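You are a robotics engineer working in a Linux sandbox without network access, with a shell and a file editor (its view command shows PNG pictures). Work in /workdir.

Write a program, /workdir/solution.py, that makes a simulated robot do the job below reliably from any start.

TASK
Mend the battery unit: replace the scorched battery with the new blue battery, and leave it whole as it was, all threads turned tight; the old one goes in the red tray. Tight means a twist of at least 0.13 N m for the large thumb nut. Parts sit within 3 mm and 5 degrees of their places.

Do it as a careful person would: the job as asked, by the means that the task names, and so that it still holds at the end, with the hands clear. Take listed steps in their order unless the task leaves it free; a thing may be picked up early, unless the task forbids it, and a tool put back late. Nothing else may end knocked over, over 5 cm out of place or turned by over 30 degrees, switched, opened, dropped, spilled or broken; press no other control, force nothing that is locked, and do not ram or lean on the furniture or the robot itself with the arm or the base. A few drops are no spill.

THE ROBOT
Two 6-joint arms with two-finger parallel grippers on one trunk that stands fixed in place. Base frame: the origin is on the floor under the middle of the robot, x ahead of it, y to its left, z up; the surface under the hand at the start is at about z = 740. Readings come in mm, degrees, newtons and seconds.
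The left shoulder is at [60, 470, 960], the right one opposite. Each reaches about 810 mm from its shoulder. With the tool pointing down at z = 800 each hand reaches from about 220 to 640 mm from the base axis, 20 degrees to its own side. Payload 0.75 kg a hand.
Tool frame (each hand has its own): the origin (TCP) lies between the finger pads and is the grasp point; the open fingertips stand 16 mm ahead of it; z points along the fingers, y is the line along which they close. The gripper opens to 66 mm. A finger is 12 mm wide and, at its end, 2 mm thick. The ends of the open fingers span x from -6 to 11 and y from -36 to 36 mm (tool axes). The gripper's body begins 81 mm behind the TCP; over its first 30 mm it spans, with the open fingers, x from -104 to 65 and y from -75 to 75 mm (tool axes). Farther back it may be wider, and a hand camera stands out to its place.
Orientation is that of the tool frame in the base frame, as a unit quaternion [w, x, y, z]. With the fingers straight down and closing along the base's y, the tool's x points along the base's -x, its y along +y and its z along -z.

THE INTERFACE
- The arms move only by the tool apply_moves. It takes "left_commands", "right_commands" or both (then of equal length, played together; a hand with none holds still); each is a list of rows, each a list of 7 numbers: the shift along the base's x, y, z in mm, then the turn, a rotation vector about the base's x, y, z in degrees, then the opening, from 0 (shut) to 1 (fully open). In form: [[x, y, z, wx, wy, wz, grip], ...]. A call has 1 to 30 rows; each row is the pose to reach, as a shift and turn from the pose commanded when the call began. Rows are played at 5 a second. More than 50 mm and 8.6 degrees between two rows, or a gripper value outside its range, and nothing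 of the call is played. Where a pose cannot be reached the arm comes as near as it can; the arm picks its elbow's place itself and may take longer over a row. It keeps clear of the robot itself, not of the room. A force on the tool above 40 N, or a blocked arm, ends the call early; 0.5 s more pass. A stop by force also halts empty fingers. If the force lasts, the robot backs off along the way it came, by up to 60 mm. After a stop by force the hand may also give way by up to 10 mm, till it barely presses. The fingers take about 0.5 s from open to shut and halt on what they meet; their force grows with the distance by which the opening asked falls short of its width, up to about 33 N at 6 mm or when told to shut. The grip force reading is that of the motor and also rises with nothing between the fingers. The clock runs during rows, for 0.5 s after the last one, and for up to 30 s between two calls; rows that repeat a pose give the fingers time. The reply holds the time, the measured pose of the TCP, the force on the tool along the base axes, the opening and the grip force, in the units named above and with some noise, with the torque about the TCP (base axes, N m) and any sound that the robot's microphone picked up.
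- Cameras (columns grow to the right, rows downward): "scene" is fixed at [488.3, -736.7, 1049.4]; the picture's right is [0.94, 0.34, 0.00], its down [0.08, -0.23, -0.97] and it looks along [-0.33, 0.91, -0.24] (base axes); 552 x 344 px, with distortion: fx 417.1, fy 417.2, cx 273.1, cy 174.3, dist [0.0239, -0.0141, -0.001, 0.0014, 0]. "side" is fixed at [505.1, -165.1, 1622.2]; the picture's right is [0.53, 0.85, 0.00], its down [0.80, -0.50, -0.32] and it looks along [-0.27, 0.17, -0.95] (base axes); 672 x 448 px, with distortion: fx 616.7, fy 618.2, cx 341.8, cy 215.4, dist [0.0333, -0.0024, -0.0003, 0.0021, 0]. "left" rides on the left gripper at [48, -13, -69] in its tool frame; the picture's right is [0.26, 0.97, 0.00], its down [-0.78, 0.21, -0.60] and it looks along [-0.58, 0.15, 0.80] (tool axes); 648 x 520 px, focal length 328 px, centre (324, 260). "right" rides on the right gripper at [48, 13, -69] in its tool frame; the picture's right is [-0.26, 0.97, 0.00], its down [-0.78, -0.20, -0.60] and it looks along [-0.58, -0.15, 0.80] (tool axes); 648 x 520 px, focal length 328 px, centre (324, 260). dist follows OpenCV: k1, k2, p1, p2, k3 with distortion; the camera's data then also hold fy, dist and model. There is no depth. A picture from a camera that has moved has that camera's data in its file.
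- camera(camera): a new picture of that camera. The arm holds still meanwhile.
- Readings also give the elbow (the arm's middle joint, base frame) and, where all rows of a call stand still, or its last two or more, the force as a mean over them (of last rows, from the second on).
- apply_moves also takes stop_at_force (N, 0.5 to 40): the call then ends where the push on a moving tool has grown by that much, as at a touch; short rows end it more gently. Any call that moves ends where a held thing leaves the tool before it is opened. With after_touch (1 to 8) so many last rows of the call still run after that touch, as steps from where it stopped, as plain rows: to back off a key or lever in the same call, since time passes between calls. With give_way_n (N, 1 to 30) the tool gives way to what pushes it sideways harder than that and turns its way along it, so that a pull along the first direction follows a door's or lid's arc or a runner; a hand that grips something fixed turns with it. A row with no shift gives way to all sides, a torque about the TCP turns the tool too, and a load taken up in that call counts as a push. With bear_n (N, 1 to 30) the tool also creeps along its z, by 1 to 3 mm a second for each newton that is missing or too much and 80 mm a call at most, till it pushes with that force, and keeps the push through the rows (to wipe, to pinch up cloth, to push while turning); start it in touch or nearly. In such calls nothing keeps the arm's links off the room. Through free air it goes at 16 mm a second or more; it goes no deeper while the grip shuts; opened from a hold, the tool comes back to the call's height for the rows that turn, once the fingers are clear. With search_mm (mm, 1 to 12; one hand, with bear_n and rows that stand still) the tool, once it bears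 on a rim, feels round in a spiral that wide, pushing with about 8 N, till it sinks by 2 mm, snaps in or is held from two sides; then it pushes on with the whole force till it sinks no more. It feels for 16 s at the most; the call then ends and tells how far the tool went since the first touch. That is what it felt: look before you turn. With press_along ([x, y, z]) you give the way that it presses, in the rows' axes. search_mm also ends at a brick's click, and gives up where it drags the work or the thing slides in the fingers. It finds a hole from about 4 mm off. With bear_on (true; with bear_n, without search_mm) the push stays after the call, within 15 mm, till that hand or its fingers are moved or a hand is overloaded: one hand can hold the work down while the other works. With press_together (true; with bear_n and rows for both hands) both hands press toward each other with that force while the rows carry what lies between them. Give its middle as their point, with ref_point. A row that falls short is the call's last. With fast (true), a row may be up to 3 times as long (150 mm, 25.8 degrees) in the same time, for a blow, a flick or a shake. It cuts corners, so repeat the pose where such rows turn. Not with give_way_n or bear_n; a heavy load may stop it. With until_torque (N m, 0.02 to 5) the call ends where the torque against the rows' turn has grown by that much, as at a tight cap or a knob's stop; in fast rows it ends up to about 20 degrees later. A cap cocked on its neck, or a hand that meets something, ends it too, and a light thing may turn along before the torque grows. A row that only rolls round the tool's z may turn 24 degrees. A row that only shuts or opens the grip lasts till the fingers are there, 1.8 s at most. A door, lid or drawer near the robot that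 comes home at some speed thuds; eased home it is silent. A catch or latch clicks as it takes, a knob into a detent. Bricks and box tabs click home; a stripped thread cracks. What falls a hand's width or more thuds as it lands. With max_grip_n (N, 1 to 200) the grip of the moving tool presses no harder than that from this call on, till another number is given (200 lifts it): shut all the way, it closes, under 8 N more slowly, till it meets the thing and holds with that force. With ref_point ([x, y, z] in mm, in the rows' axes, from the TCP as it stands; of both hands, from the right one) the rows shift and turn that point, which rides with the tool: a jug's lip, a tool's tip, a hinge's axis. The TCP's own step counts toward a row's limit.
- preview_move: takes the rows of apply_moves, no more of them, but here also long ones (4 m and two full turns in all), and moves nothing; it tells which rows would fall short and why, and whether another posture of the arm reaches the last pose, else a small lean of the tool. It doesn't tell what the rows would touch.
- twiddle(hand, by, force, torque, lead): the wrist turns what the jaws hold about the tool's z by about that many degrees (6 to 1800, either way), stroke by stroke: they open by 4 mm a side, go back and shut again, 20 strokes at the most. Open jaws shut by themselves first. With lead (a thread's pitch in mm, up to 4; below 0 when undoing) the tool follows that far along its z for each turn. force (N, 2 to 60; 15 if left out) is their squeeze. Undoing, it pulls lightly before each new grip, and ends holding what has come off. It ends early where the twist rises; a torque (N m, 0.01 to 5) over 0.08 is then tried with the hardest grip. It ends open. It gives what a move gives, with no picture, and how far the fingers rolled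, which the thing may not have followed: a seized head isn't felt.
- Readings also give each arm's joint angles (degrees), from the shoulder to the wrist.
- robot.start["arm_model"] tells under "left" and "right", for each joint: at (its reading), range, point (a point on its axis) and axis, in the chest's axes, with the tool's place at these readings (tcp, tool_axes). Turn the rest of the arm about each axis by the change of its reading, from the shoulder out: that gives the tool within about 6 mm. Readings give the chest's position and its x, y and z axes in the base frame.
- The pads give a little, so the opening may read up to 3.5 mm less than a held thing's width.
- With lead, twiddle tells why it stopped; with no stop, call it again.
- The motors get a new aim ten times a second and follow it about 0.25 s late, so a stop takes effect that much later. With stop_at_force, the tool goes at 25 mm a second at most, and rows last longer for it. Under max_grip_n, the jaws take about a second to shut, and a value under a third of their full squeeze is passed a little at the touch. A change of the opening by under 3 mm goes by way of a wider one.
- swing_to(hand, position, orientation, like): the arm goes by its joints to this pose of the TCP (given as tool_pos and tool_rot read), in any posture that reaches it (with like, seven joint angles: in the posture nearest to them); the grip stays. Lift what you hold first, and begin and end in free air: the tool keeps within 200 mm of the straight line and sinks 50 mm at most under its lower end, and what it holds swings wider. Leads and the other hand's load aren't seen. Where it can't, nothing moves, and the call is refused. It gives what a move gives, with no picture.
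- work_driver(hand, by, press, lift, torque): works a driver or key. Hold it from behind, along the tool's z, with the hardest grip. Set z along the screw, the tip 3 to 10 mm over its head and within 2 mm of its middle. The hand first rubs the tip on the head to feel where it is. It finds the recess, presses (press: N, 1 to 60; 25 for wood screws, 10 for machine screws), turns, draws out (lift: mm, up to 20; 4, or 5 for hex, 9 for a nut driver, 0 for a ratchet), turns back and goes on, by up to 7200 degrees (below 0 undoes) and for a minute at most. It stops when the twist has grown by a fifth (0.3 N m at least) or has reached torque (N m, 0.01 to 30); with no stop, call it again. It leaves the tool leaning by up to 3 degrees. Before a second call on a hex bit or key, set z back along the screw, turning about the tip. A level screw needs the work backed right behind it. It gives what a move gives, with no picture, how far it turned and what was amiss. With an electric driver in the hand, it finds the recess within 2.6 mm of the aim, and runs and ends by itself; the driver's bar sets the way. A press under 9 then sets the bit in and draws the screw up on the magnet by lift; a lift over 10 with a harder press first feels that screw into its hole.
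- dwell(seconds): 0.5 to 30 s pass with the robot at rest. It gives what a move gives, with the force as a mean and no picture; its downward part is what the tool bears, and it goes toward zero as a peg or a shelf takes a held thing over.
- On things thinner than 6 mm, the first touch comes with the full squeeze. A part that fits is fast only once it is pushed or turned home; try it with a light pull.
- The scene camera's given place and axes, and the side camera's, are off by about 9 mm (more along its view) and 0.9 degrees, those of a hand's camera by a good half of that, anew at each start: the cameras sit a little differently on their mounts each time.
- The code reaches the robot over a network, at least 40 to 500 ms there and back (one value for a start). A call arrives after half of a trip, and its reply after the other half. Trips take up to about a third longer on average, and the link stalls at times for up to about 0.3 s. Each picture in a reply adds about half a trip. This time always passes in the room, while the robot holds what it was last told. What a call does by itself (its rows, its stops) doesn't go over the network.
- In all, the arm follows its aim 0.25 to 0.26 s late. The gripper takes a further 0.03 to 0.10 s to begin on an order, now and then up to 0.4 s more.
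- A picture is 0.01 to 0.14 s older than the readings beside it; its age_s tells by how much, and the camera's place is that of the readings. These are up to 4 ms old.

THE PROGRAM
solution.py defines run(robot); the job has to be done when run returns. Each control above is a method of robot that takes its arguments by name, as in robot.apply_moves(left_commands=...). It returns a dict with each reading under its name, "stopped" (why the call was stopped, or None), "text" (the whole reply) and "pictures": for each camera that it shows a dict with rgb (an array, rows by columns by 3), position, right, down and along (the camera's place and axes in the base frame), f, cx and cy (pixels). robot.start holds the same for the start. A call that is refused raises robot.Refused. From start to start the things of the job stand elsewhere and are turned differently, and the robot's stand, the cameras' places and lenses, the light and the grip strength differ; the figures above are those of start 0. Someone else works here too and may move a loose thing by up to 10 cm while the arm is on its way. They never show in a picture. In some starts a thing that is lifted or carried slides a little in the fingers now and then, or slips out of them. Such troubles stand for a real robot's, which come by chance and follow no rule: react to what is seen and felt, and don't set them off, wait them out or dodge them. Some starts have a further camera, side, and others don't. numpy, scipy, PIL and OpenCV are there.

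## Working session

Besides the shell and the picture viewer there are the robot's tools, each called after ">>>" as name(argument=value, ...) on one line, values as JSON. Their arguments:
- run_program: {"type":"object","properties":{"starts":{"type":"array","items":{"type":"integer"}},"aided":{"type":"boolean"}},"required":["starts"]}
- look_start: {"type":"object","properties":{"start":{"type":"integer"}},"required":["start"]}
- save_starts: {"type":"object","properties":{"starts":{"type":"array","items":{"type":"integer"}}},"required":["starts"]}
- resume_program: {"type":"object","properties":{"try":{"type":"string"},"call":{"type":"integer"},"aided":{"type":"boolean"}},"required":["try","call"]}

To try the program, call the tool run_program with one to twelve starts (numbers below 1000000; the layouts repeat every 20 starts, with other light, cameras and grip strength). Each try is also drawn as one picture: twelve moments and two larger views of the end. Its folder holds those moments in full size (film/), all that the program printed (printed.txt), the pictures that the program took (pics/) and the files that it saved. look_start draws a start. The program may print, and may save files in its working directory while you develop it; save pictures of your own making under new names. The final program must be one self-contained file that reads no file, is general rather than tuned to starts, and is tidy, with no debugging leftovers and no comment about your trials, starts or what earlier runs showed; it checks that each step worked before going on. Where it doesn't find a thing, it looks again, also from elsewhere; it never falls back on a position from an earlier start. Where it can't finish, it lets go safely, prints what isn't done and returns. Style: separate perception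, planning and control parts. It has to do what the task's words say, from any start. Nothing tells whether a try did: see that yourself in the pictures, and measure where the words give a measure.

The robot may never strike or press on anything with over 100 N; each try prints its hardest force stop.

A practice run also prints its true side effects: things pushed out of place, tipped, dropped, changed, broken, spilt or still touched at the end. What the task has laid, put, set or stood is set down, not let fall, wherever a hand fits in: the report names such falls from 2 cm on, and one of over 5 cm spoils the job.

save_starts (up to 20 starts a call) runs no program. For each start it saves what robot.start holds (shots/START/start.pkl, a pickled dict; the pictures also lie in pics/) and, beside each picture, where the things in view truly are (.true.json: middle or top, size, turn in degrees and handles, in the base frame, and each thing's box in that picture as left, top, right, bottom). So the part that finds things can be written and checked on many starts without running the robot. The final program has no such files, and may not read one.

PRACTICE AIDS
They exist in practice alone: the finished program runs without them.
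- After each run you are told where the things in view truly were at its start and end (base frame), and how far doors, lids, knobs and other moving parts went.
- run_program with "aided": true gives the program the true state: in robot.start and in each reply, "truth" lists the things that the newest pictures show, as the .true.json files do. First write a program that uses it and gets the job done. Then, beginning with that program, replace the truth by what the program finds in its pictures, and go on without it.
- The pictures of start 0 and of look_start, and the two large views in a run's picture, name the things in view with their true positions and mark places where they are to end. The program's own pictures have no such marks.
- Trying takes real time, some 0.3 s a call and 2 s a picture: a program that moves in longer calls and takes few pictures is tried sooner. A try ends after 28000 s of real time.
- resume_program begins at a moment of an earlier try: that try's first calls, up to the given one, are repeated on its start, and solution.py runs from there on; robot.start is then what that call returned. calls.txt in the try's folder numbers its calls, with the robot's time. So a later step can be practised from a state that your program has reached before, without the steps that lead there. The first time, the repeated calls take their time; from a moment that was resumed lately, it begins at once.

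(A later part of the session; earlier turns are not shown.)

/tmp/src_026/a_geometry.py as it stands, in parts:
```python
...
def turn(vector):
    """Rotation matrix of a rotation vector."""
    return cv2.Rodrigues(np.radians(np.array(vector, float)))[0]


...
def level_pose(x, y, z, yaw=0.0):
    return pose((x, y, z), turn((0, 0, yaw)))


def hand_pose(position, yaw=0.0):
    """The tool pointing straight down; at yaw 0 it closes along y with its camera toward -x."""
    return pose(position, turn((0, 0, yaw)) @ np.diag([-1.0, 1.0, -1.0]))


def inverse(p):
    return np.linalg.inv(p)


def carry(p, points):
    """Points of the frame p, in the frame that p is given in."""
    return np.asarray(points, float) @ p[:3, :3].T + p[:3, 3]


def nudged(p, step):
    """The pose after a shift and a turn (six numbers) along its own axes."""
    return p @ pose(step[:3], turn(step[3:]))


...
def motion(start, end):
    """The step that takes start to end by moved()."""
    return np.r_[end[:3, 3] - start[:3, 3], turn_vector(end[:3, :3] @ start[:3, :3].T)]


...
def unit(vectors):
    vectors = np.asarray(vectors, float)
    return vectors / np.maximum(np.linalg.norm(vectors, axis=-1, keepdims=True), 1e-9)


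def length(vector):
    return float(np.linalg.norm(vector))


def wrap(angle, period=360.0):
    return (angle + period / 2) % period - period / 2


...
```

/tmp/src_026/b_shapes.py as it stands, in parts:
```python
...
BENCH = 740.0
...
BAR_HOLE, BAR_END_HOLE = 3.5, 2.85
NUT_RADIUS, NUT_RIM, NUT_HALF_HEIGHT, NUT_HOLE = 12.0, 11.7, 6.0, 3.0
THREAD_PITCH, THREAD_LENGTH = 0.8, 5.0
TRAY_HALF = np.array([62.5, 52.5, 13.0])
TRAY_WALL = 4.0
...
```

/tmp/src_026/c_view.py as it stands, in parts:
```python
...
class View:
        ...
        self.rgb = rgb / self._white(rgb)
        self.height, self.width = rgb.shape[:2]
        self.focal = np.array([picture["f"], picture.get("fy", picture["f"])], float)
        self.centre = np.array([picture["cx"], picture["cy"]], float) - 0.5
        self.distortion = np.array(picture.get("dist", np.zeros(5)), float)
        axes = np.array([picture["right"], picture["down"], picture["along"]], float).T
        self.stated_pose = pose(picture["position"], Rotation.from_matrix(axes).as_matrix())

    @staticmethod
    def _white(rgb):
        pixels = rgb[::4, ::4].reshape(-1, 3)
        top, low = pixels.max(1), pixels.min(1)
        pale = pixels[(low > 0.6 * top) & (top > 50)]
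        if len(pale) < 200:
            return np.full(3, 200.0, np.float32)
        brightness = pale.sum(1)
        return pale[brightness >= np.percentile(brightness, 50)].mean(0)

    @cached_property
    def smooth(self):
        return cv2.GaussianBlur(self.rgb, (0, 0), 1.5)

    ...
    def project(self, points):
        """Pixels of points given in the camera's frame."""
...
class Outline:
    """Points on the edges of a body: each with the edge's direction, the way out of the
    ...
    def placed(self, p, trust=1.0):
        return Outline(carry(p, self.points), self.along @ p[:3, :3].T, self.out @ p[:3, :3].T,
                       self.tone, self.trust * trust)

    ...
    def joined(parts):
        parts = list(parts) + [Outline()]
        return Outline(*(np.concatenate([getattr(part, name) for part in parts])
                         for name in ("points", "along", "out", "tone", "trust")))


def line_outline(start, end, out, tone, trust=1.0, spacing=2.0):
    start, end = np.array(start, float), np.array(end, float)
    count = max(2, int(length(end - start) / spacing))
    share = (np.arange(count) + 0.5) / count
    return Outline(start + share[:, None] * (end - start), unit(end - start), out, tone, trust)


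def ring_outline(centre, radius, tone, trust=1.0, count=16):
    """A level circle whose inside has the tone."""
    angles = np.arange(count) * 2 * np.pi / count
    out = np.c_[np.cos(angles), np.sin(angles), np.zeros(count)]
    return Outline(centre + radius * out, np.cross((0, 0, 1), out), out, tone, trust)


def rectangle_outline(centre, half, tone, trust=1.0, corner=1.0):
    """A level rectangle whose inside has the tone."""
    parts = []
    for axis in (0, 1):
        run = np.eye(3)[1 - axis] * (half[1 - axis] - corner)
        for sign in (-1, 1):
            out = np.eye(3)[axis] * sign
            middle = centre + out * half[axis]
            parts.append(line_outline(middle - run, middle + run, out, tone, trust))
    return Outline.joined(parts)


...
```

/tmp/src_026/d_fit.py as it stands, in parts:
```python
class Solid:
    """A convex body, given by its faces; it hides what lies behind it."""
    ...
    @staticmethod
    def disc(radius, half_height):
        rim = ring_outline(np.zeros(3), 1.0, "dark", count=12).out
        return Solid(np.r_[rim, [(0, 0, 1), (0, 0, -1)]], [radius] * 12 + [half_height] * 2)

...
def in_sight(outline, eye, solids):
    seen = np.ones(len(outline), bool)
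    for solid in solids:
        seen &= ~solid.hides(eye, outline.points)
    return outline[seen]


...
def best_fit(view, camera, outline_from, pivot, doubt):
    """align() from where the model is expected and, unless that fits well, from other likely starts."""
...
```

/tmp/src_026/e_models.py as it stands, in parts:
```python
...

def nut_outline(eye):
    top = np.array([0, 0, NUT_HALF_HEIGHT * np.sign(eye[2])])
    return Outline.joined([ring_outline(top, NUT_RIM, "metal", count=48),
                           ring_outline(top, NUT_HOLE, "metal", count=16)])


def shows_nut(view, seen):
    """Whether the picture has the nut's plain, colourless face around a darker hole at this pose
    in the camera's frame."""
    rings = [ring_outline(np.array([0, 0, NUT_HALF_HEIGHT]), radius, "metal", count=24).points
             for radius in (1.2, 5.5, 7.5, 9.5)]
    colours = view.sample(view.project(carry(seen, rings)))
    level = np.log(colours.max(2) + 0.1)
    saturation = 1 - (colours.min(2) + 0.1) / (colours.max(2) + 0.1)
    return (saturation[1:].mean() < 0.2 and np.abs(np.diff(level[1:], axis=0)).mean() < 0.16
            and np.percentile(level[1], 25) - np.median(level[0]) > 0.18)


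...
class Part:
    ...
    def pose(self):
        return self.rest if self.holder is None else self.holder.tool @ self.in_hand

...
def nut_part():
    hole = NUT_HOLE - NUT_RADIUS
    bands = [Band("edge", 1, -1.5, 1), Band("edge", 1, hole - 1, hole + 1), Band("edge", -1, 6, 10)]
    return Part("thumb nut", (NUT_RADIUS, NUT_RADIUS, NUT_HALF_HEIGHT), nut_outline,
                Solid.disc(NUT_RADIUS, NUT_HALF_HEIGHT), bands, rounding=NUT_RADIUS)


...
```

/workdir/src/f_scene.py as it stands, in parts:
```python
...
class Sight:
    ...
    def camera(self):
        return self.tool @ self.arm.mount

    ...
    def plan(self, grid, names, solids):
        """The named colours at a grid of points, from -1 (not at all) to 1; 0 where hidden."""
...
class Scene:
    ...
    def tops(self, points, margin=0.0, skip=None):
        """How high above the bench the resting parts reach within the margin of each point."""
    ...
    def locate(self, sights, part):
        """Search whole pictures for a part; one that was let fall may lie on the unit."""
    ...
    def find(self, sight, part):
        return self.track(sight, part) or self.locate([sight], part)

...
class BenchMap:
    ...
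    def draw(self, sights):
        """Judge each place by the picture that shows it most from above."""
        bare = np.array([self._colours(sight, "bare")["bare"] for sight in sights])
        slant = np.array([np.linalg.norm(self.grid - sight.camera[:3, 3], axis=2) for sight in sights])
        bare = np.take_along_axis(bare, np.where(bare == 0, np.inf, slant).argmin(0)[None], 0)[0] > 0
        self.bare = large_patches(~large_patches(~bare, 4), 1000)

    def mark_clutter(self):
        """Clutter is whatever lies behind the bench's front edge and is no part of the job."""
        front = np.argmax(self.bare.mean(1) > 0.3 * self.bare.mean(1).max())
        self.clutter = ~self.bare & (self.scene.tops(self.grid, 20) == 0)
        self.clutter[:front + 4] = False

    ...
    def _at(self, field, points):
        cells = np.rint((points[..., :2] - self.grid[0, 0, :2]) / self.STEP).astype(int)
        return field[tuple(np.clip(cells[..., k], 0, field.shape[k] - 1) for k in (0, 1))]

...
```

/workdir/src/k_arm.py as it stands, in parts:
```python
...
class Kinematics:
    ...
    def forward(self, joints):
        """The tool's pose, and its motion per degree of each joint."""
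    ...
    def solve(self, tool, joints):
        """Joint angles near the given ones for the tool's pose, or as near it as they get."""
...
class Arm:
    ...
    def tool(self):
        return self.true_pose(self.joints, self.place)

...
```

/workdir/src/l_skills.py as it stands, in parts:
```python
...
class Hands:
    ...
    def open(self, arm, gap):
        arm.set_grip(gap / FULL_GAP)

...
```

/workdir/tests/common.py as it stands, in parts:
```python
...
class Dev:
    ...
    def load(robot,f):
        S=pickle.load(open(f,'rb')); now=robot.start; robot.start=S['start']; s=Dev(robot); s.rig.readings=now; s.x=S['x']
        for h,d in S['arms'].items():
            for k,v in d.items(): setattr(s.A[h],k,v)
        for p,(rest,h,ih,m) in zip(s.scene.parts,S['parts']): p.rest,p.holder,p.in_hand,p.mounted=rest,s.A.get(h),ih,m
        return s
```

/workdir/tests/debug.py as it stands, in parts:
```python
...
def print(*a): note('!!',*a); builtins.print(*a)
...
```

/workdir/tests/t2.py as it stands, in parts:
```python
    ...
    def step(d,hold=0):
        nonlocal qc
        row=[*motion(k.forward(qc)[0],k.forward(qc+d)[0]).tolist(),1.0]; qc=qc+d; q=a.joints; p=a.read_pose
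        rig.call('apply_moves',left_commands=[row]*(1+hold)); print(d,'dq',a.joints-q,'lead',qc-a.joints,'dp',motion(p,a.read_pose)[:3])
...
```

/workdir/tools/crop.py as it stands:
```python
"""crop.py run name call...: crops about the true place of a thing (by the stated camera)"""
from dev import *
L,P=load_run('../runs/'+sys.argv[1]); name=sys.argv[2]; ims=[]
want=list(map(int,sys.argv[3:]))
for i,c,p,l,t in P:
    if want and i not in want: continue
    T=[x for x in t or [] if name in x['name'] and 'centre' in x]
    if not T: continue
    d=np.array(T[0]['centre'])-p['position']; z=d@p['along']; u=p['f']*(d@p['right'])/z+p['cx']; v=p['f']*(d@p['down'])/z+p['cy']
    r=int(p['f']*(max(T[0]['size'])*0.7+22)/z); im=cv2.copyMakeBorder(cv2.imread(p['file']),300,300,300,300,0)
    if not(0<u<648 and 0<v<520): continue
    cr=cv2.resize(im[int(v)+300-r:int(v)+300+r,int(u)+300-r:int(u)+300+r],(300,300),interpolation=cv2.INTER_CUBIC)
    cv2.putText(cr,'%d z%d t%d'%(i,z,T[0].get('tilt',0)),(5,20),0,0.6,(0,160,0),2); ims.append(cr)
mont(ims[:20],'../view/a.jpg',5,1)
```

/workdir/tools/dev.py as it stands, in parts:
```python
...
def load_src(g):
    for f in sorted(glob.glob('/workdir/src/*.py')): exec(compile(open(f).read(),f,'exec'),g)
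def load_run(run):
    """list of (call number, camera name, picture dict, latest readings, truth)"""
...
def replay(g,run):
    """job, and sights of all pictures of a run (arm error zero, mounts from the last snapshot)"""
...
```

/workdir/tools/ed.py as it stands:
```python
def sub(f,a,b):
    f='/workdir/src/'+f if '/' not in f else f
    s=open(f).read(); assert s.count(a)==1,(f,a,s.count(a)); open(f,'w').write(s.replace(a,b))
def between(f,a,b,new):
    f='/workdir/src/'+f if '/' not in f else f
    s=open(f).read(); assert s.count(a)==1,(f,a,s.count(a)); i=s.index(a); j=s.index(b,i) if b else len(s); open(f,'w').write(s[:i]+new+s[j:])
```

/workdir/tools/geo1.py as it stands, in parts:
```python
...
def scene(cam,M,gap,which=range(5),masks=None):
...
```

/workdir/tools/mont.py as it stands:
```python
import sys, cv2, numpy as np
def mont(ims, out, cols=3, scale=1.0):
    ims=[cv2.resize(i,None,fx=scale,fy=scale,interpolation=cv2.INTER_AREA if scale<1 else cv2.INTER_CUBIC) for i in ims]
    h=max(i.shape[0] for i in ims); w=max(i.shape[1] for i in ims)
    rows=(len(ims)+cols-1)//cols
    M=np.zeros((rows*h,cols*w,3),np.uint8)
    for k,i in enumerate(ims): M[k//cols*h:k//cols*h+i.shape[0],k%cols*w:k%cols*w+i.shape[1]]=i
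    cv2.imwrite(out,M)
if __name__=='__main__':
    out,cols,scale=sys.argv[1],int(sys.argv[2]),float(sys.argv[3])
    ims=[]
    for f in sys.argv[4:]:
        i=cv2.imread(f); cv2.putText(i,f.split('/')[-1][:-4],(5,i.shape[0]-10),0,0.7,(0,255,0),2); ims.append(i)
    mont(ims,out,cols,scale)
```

```bash
cd /workdir/tools; cat rec.py; python3 - <<'E'
from dev import *
for run,name in(('027_start6','nut'),('028_start8','nut'),('028_start13','scorch')):
    L,P=load_run('../runs/'+run)
    last=None
    for i,c,p,l,t in P:
        for x in t or []:
            if name in x['name'] and x.get('tilt') and x.get('centre')!=last: print(run,i,x); last=x.get('centre')
print([ (x['name'],x.get('size')) for x in L[0][2]['truth']])
E
python3 crop.py 027_start6 nut 90 92 94 96 98 100 102 104 106 108 110 112 219 221 223; cp ../view/a.jpg ../view/b.jpg; python3 crop.py 028_start8 nut 218 222 224 232
```

```text
import pickle
class Rec:
    """Development wrapper: records every call and reply."""
    def __init__(s, robot):
        s._r=robot; s.start=robot.start; s.Refused=robot.Refused; s.log=[('start',{},robot.start)]
    def __getattr__(s, name):
        f=getattr(s._r,name)
        def call(**k):
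            r=f(**k); s.log.append((name,k,r)); return r
        return call
    def save(s):
        import copy
        out=[]
        for n,k,r in s.log:
            r=dict(r)
            if r.get('pictures'): r['pictures']={c:{a:b for a,b in p.items() if a!='rgb'} for c,p in r['pictures'].items()}
            out.append((n,k,r))
        pickle.dump(out,open('log.pkl','wb'))
027_start6 81 {'name': 'large thumb nut', 'centre': [367.0, -87.0, 799.0], 'size': [24.0, 24.0, 12.0], 'yaw': 42.0, 'tilt': 1, 'foot_top_z': [793.0, 806.0]}
027_start6 84 {'name': 'large thumb nut', 'centre': [367.0, -88.0, 804.0], 'size': [24.0, 24.0, 12.0], 'yaw': 42.0, 'tilt': 2, 'foot_top_z': [797.0, 810.0]}
027_start6 90 {'name': 'large thumb nut', 'centre': [385.0, -220.0, 751.0], 'size': [24.0, 24.0, 12.0], 'yaw': -78.0, 'tilt': 90, 'foot_top_z': [735.0, 767.0]}
028_start8 81 {'name': 'large thumb nut', 'centre': [367.0, -37.0, 803.0], 'size': [24.0, 24.0, 12.0], 'yaw': 32.0, 'tilt': 1, 'foot_top_z': [797.0, 809.0]}
028_start8 84 {'name': 'large thumb nut', 'centre': [367.0, -37.0, 804.0], 'size': [24.0, 24.0, 12.0], 'yaw': 32.0, 'tilt': 1, 'foot_top_z': [798.0, 810.0]}
028_start8 87 {'name': 'large thumb nut', 'centre': [267.0, -106.0, 786.0], 'size': [24.0, 24.0, 12.0], 'yaw': -148.0, 'tilt': 1, 'foot_top_z': [780.0, 793.0]}
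028_start8 232 {'name': 'large thumb nut', 'centre': [224.0, -103.0, 746.0], 'size': [24.0, 24.0, 12.0], 'yaw': 69.0, 'tilt': 180, 'foot_top_z': [740.0, 752.0]}
028_start13 130 {'name': 'scorched battery', 'centre': [358.0, -103.0, 749.0], 'size': [37.0, 68.0, 19.0], 'yaw': 72.0, 'tilt': 180, 'foot_top_z': [740.0, 759.0]}
[('blue battery', [37.0, 68.0, 19.0]), ('blue battery', [37.0, 68.0, 19.0]), ('yellow clamp bar', [148.0, 28.0, 10.0]), ('large thumb nut', [24.0, 24.0, 12.0]), ('scorched battery', [37.0, 68.0, 19.0]), ('red tray', [96.0, 116.0]), ('red tray', [105.0, 125.0, 26.0]), ('battery unit case', [152.0, 100.0, 50.0]), ('red plug', [12.0, 12.0, 38.0]), ('pencil', [172.0, 8.0, 8.0]), ('parts bin', [150.0, 235.0, 125.0]), ('red lead', None), ('red plug', [12.0, 12.0, 38.0]), ('insulating tape', [62.0, 62.0, 19.0]), ('used adapter board', [52.0, 24.0, 8.0]), ('used adapter board', [52.0, 24.0, 8.0])]
```

View /workdir/view/b.jpg

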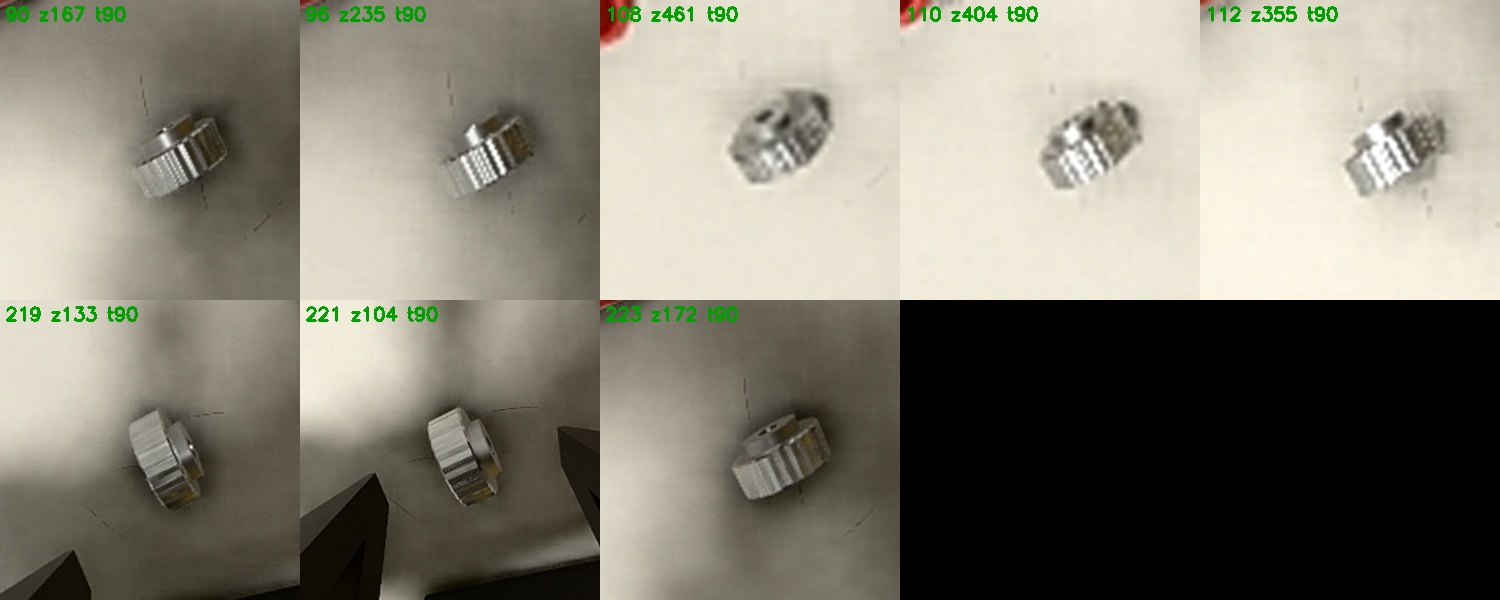

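View /workdir/view/a.jpg

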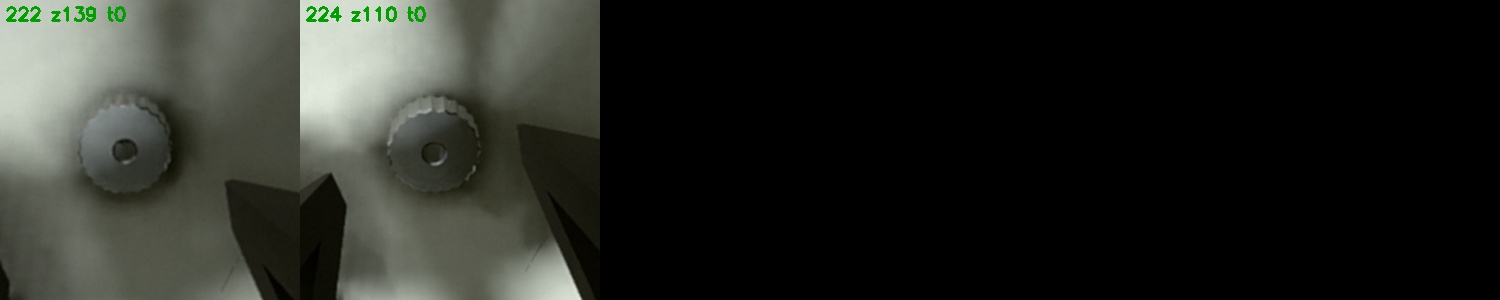

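View /workdir/start0/pics/000_scene.png

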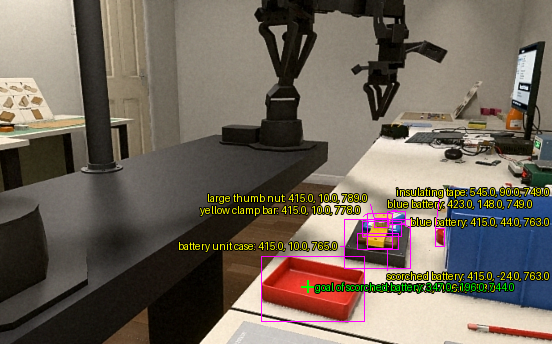

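```bash
cd /workdir/tools; python3 - <<'E'
from dev import *
L,P=load_run('../runs/028_start8')
for i,c,p,l,t in P:
    if i>=226: print(i,c,p['file'],p['position'])
import glob,json
for s in range(20):
    F=glob.glob('/workdir/shots/%d/pics/*scene.true.json'%s)+glob.glob('/workdir/shots/%d/pics/*side.true.json'%s)+glob.glob('/workdir/shots/%d/pics/*t.true.json'%s)
    D={}
    for f in F:
        J=json.load(open(f)); J=J if isinstance(J,list) else J.get('things',J)
        for x in J:
            if 'centre' in x and x.get('size') and len(x['size'])==3 and x['size'][2]>28 and 'case' not in x['name']: D[x['name']]=(x['centre'][:2],x['size'][2],x['yaw'])
    print(s,D)
E
```

```text
232 right ../runs/028_start8/pics/275_right.png [235.3 -96.2 929. ]
0 {'steel parts dish': ([620.0, 200.0], 42.0, -90.0), 'cell tester': ([595.0, 380.0], 29.0, -96.0)}
1 {'steel parts dish': ([620.0, 200.0], 42.0, -90.0), 'red plug': ([451.0, -360.0], 38.0, -90.0)}
2 {'red plug': ([451.0, -360.0], 38.0, -90.0), 'parts bin': ([640.0, -50.0], 125.0, -90.0), 'steel parts dish': ([620.0, 200.0], 42.0, -90.0)}
3 {'red plug': ([401.0, -410.0], 38.0, -90.0), 'parts bin': ([590.0, -100.0], 125.0, -90.0), 'steel parts dish': ([570.0, 150.0], 42.0, -90.0)}
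4 {'red plug': ([501.0, -510.0], 38.0, -90.0), 'parts bin': ([690.0, -100.0], 125.0, -90.0), 'steel parts dish': ([670.0, 150.0], 42.0, -90.0)}
5 {'steel parts dish': ([520.0, 200.0], 42.0, -90.0), 'parts bin': ([540.0, -50.0], 125.0, -90.0)}
6 {'red plug': ([401.0, -560.0], 38.0, -90.0), 'white plug': ([400.0, -612.0], 37.0, -90.0), 'parts bin': ([590.0, -150.0], 125.0, -90.0), 'yellow plug': ([402.0, -664.0], 41.0, -90.0)}
7 {'red plug': ([401.0, -560.0], 38.0, -90.0), 'parts bin': ([590.0, -150.0], 125.0, -90.0), 'white plug': ([401.0, -612.0], 37.0, -90.0)}
8 {'red plug': ([401.0, -510.0], 38.0, -90.0), 'parts bin': ([590.0, -100.0], 125.0, -90.0)}
9 {'steel parts dish': ([670.0, 150.0], 42.0, -90.0), 'cell tester': ([645.0, 330.0], 29.0, -96.0), 'parts bin': ([690.0, -100.0], 125.0, -90.0)}
10 {'red plug': ([451.0, -460.0], 38.0, -90.0), 'parts bin': ([640.0, -50.0], 125.0, -90.0)}
11 {'red plug': ([501.0, -410.0], 38.0, -90.0), 'parts bin': ([690.0, -100.0], 125.0, -90.0), 'steel parts dish': ([670.0, 150.0], 42.0, -90.0)}
12 {'parts bin': ([540.0, -50.0], 125.0, -90.0), 'red plug': ([351.0, -360.0], 38.0, -90.0), 'steel parts dish': ([520.0, 200.0], 42.0, -90.0)}
13 {'red plug': ([401.0, -460.0], 38.0, -90.0), 'parts bin': ([590.0, -50.0], 125.0, -90.0)}
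14 {'steel parts dish': ([570.0, 100.0], 42.0, -90.0), 'parts bin': ([590.0, -150.0], 125.0, -90.0)}
15 {'parts bin': ([540.0, -50.0], 125.0, -90.0), 'steel parts dish': ([520.0, 200.0], 42.0, -90.0)}
16 {'steel parts dish': ([520.0, 200.0], 42.0, -90.0), 'parts bin': ([540.0, -50.0], 125.0, -90.0), 'red plug': ([351.0, -360.0], 38.0, -90.0)}
17 {'steel parts dish': ([570.0, 250.0], 42.0, -90.0), 'cell tester': ([545.0, 430.0], 29.0, -96.0)}
18 {'parts bin': ([640.0, -50.0], 125.0, -90.0), 'red plug': ([451.0, -360.0], 38.0, -90.0)}
19 {'red plug': ([451.0, -310.0], 38.0, -90.0), 'parts bin': ([640.0, 0.0], 125.0, -90.0), 'steel parts dish': ([620.0, 250.0], 42.0, -90.0)}
```

View /workdir/runs/028_start8/pics/275_right.png

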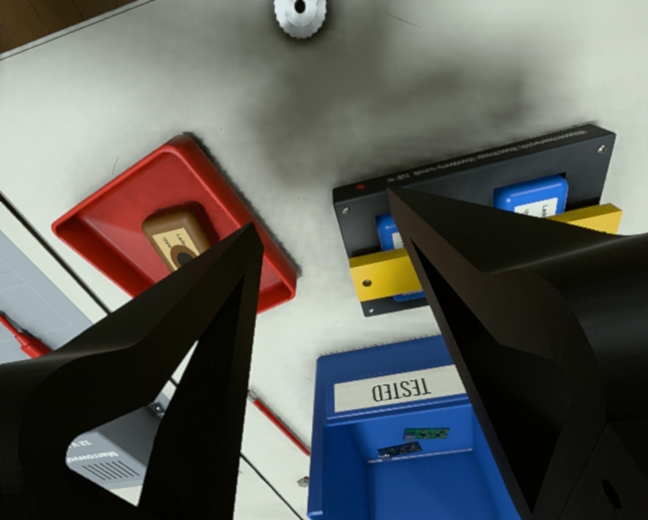

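View /workdir/start0/pics/000_side.png

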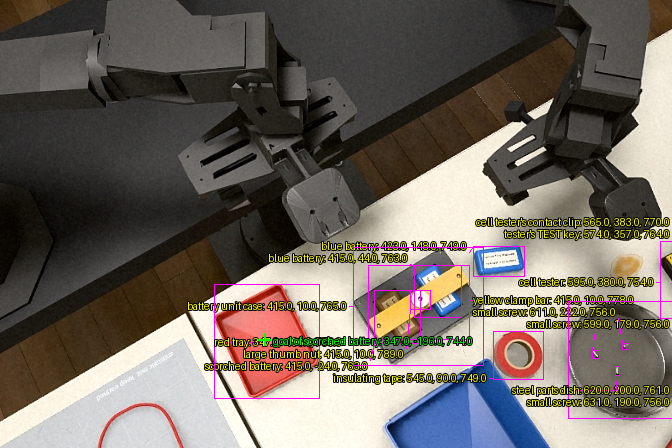

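```bash
cp -r /workdir/src /tmp/src_028; cd /workdir/tools; cat > /tmp/e1.py <<'E'
from ed import *
sub('b_shapes.py','''NUT_RADIUS, NUT_RIM, NUT_HALF_HEIGHT, NUT_HOLE = 12.0, 11.7, 6.0, 3.0
''','''NUT_RADIUS, NUT_RIM, NUT_HALF_HEIGHT, NUT_HOLE = 12.0, 11.7, 6.0, 3.0
COLLAR_RADIUS, COLLAR_TOP = 6.2, -2.0    # under the nut's fluted head
''')
sub('c_view.py','''def rectangle_outline(''','''def cylinder_outline(eye, radius, low, high, tone):
    """The edges of a cylinder around the z axis, as seen from the eye."""
    parts = []
    for z, facing in ((high, eye[2] > high), (low, eye[2] < low)):
        ring = ring_outline(np.array([0, 0, z]), radius, tone, count=int(4 * radius))
        parts.append(ring if facing else ring[ring.out @ eye > radius + 0.2 * abs(eye[2] - z)])
    if length(eye[:2]) > 0.6 * length(eye):
        for side in (-1, 1):
            out = turn((0, 0, side * np.degrees(np.arccos(radius / length(eye[:2]))))) @ unit(eye * (1, 1, 0))
            parts.append(line_outline(radius * out + (0, 0, low), radius * out + (0, 0, high), out, tone, spacing=1.2))
    return Outline.joined(parts)


def rectangle_outline(''')
between('e_models.py','def nut_outline','def shows_nut','''def nut_outline(eye):
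    head = Solid.disc(NUT_RIM - 1.2, COLLAR_TOP + 1.2, NUT_HALF_HEIGHT)
    collar = Solid.disc(COLLAR_RADIUS - 1.2, -NUT_HALF_HEIGHT, COLLAR_TOP)
    parts = [in_sight(cylinder_outline(eye, NUT_RIM, COLLAR_TOP, NUT_HALF_HEIGHT, "metal"), eye, [collar]),
             in_sight(cylinder_outline(eye, COLLAR_RADIUS, -NUT_HALF_HEIGHT, COLLAR_TOP, "metal"), eye, [head])]
    if abs(eye[2]) > 0.35 * length(eye):
        parts.append(ring_outline(np.array([0, 0, NUT_HALF_HEIGHT * np.sign(eye[2])]), NUT_HOLE, "metal"))
    return Outline.joined(parts)


''')
between('c_view.py','    @staticmethod\n    def disc(','    @staticmethod\n    def hull','''    @staticmethod
    def disc(radius, low, high):
        rim = ring_outline(np.zeros(3), 1.0, "dark", count=12).out
        return Solid(np.r_[rim, [(0, 0, 1), (0, 0, -1)]], [radius] * 12 + [high, -low])

''') if 'def disc' in open('/workdir/src/c_view.py').read() else between('d_fit.py','    @staticmethod\n    def disc(','    @staticmethod\n    def hull','''    @staticmethod
    def disc(radius, low, high):
        rim = ring_outline(np.zeros(3), 1.0, "dark", count=12).out
        return Solid(np.r_[rim, [(0, 0, 1), (0, 0, -1)]], [radius] * 12 + [high, -low])

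''')
sub('e_models.py','Solid.disc(NUT_RADIUS, NUT_HALF_HEIGHT), bands','Solid.disc(NUT_RADIUS, -NUT_HALF_HEIGHT, NUT_HALF_HEIGHT), bands')
E
PYTHONPATH=. python3 /tmp/e1.py; grep -n "def disc" ../src/*.py
cat > /tmp/t1.py <<'E'
from dev import *
g={'note':lambda *a:None}; load_src(g); globals().update({k:v for k,v in g.items() if k[0]!='_'})
ims=[]
def judge(sight,c,show):
    eye=sight.camera[:3,3]; res=[]
    for lying,yaws,h in((0,[0],6),(180,[0],6),(90,range(0,360,30),11.1)):
        best=None
        for yaw in yaws:
            piv=level_pose(c[0],c[1],BENCH+h,yaw); body=piv@pose(rotation=turn((0,lying,0)))
            def of(shift):
                p=shift@body; return in_sight(nut_outline(carry(inverse(p),eye)).placed(p),eye,sight.fingers)
            f=best_fit(sight.view,sight.camera,of,piv,np.diag(np.square([6,6,2,.5,.5,8 if lying==90 else .01])))
            sc=f.points*f.support-f.surprise**2
            if best is None or sc>best[0]: best=(sc,f,lying,yaw,of(nudged(piv,f.step)@inverse(piv)))
        res.append(best)
    print([(b[2],round(b[0]),round(b[1].support,2),b[1].points) for b in res], b[3]+b[1].step[5] if (b:=res[2]) else 0)
    for b in res if show else []:
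        px=sight.view.project(carry(inverse(sight.camera),b[4].points)); m=px.mean(0) if len(px) else np.array([324,260]); r=55
        im=cv2.copyMakeBorder(cv2.imread(sight.file),100,100,100,100,0); u,v=int(m[0])-r,int(m[1])-r
        cr=cv2.resize(im[v+100:v+100+2*r,u+100:u+100+2*r],None,fx=2.5,fy=2.5,interpolation=cv2.INTER_CUBIC)
        for x,y in (px-(u,v)+.5)*2.5: cv2.circle(cr,(int(x),int(y)),1,(0,255,0),-1)
        ims.append(cr)
for run,calls in(('027_start6',(90,96,219,221,223)),('028_start8',(222,224,232)),('028_start9',None),('028_start10',None),('028_start11',None),('028_start12',None)):
    job,S,L=replay(g,'../runs/'+run)
    for i in calls or S:
        T=[x for x in S[i].truth or [] if 'nut' in x['name'] and 'centre' in x]
        if not T and i!=232: continue
        c=T[0]['centre']
        if c[2]>752 or np.linalg.norm(S[i].camera[:3,3]-c)>240 or (not calls and np.linalg.norm(S[i].tool[:2,3]-c[:2])>25): continue
        print(run,i,T[0].get('tilt'),round(np.linalg.norm(S[i].camera[:3,3]-c)),end=' '); judge(S[i],c,i in(90,221,224,232) and calls)
mont(ims,'../view/a.jpg',6,1)
E
PYTHONPATH=. python3 /tmp/t1.py
```

```text
../src/d_fit.py:14:    def disc(radius, low, high):
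../src/n_job.py:58:    def discard_old(self):Traceback (most recent call last):
  File "/tmp/t1.py", line 1, in <module>
    from dev import *
  File "/workdir/tools/dev.py", line 3, in <module>
    import numpy as np, cv2
ModuleNotFoundError: No module named 'cv2'
```

View /workdir/view/a.jpg

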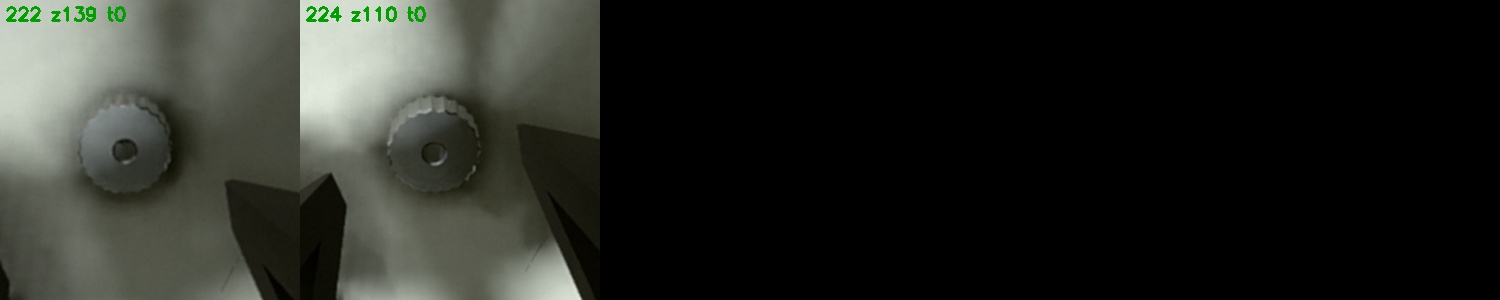

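```bash
cd /workdir/tools; cp /tmp/t1.py t1.py; python3 t1.py
```

```text
027_start6 90 90 190 [(0, 7, 0.35, 22), (180, 16, 0.45, 39), (90, 30, 0.55, 63)] 15.210877149935353
027_start6 219 90 143 [(0, 16, 0.48, 34), (180, 17, 0.41, 42), (90, 38, 0.62, 69)] 13.385074203245594
027_start6 221 90 109 [(0, 9, 0.36, 27), (180, 15, 0.38, 41), (90, 36, 0.58, 65)] 6.694507516339806
027_start6 223 90 193 [(0, 16, 0.52, 32), (180, 27, 0.56, 48), (90, 48, 0.66, 75)] 9.69278314313877
028_start8 222 0 149 [(0, 31, 0.69, 49), (180, 13, 0.35, 36), (90, 19, 0.47, 46)] -8.48878455162166
028_start8 224 0 116 [(0, 34, 0.69, 51), (180, 15, 0.4, 42), (90, 17, 0.42, 43)] 274.9097115480422
028_start8 232 180 185 [(0, 19, 0.87, 27), (180, 11, 0.59, 27), (90, 12, 0.49, 36)] 241.64772258427604
028_start9 94 0 129 [(0, 39, 0.76, 53), (180, 19, 0.45, 45), (90, 13, 0.36, 38)] 271.159810501125
028_start9 201 0 147 [(0, 30, 0.69, 46), (180, 22, 0.49, 47), (90, 19, 0.45, 50)] 6.984548494892973
028_start9 203 0 112 [(0, 47, 0.82, 59), (180, 23, 0.49, 50), (90, 18, 0.44, 46)] 279.3762574227973
028_start10 89 0 143 [(0, 57, 0.89, 64), (180, 25, 0.5, 52), (90, 19, 0.46, 41)] 183.73630000390295
028_start10 196 0 161 [(0, 46, 0.8, 57), (180, 31, 0.55, 57), (90, 29, 0.56, 57)] 9.193684625466153
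028_start10 198 0 127 [(0, 35, 0.7, 52), (180, 14, 0.36, 38), (90, 16, 0.4, 51)] 278.71802093192974
028_start11 88 0 127 [(0, 45, 0.8, 57), (180, 13, 0.37, 37), (90, 15, 0.39, 41)] 271.5279992958733
028_start11 194 0 148 [(0, 29, 0.65, 45), (180, 13, 0.37, 37), (90, 15, 0.38, 42)] 115.30554966516054
028_start11 196 0 116 [(0, 42, 0.76, 55), (180, 14, 0.37, 39), (90, 15, 0.42, 38)] 302.70657865438767
028_start12 90 0 126 [(0, 39, 0.76, 54), (180, 9, 0.34, 35), (90, 22, 0.5, 48)] 114.76074729823571
028_start12 202 0 147 [(0, 18, 0.54, 37), (180, 12, 0.38, 37), (90, 13, 0.39, 43)] 329.2879521711164
028_start12 204 0 115 [(0, 33, 0.7, 51), (180, 5, 0.31, 32), (90, 12, 0.39, 40)] 172.12053879407716
```

View /workdir/view/a.jpg

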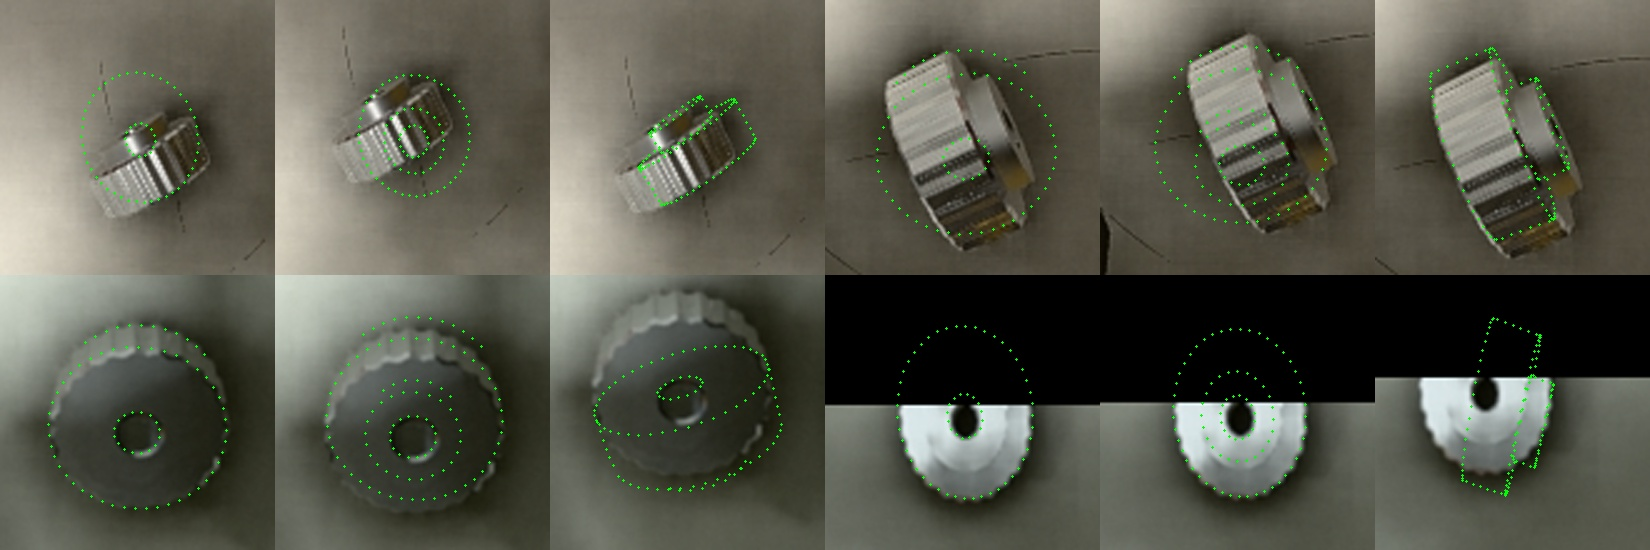

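```bash
cd /workdir/tools; cat > t2.py <<'E'
from dev import *
g={'note':lambda *a:None}; load_src(g); globals().update({k:v for k,v in g.items() if k[0]!='_'})
ims=[]
for run in ('028_start8','028_start9','028_start10','028_start11','028_start12','028_start13','027_start2','027_start7'):
    job,S,L=replay(g,'../runs/'+run); sc=job.scene; b=job.hands.bench
    sights=[S[i] for i in sorted(S)[:6]]
    for s in sights: sc.find(s,sc.case)
    b.draw(sights); [p.known or sc.locate(sights,p) for p in sc.parts]; b.mark_clutter()
    high=b.grid+(0,0,90); free=np.zeros(b.bare.shape,bool)
    for s in sights:
        eye=s.camera[:3,3]; below=eye+(high-eye)*(eye[2]-BENCH)/(eye[2]-BENCH-90)
        vis=s.plan(high,['bare'],[])['bare']!=0
        free|=vis&~b._at(b.clutter,below)
    tall=b.clutter&~free
    im=np.zeros(b.bare.shape+(3,),np.uint8); im[b.bare]=200; im[b.clutter]=(0,120,0); im[tall]=(0,0,255); im[sc.tops(b.grid)>0]=(255,100,0)
    im=cv2.resize(im[::-1,::-1],None,fx=2,fy=2,interpolation=0)
    T={x['name']:x for s in sights for x in s.truth if 'centre' in x}
    c=T['parts bin']['centre']; f=lambda x,y:(int((520-y)/2),int((700-x)/2)); cv2.rectangle(im,f(c[0]-75,c[1]-117),f(c[0]+75,c[1]+117),(255,255,0),1)
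    ims.append(im)
mont(ims,'../view/a.jpg',3,1)
for x in (315,465):
  for arm in job.arms:
    k=arm.kinematics; side=np.sign(k.shoulder[1])
    for roll in (0,90,180,270):
        tool=pose((x,0,930),turn((-90*side,0,0)))@hand_pose((0,0,0),roll)
        seed=k.solve(hand_pose((x,side*200,930)),k.home); seed[3:]=(0,-50,0)
        j=k.solve(tool,seed); j[3:]=wrap(j[3:]); print(x,arm.side,roll,'z',tool[:3,2].round(1),'x',tool[:3,0].round(1),j.round(),length(motion(k.forward(j)[0],tool))<.1)
print(k.hand_length,k.span,k.limits)
E
python3 t2.py
```

```text
315 left 0 z [ 0. -1. -0.] x [-1.  0.  0.] [ 47.  32. 115. -48. -67. 114.] True
315 left 90 z [ 0. -1. -0.] x [-0. -0.  1.] [  47.   32.  115.  -48.  -67. -156.] True
315 left 180 z [ 0. -1. -0.] x [ 1. -0.  0.] [ 47.  32. 115. -48. -67. -66.] True
315 left 270 z [ 0. -1. -0.] x [ 0.  0. -1.] [ 47.  32. 115. -48. -67.  24.] True
315 right 0 z [ 0.  1. -0.] x [-1.  0.  0.] [ 47.  32. 115. -48. -67. 114.] True
315 right 90 z [ 0.  1. -0.] x [-0. -0. -1.] [ 47.  32. 115. -48. -67.  24.] True
315 right 180 z [ 0.  1. -0.] x [ 1. -0. -0.] [ 47.  32. 115. -48. -67. -66.] True
315 right 270 z [ 0.  1. -0.] x [0. 0. 1.] [  47.   32.  115.  -48.  -67. -156.] True
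465 left 0 z [ 0. -1. -0.] x [-1.  0.  0.] [ 34.  46.  84. -67. -65. 134.] True
465 left 90 z [ 0. -1. -0.] x [-0. -0.  1.] [  34.   46.   84.  -67.  -65. -136.] True
465 left 180 z [ 0. -1. -0.] x [ 1. -0.  0.] [ 34.  46.  84. -67. -65. -46.] True
465 left 270 z [ 0. -1. -0.] x [ 0.  0. -1.] [ 34.  46.  84. -67. -65.  44.] True
465 right 0 z [ 0.  1. -0.] x [-1.  0.  0.] [ 34.  46.  84. -67. -65. 134.] True
465 right 90 z [ 0.  1. -0.] x [-0. -0. -1.] [ 34.  46.  84. -67. -65.  44.] True
465 right 180 z [ 0.  1. -0.] x [ 1. -0. -0.] [ 34.  46.  84. -67. -65. -46.] True
465 right 270 z [ 0.  1. -0.] x [0. 0. 1.] [  34.   46.   84.  -67.  -65. -136.] True
199.8185176604009 605.8049401443068 [[-175.  175.]
 [-104.   70.]
 [   2.  178.]
 [-175.  175.]
 [-105.  126.]
 [-175.  175.]]
```

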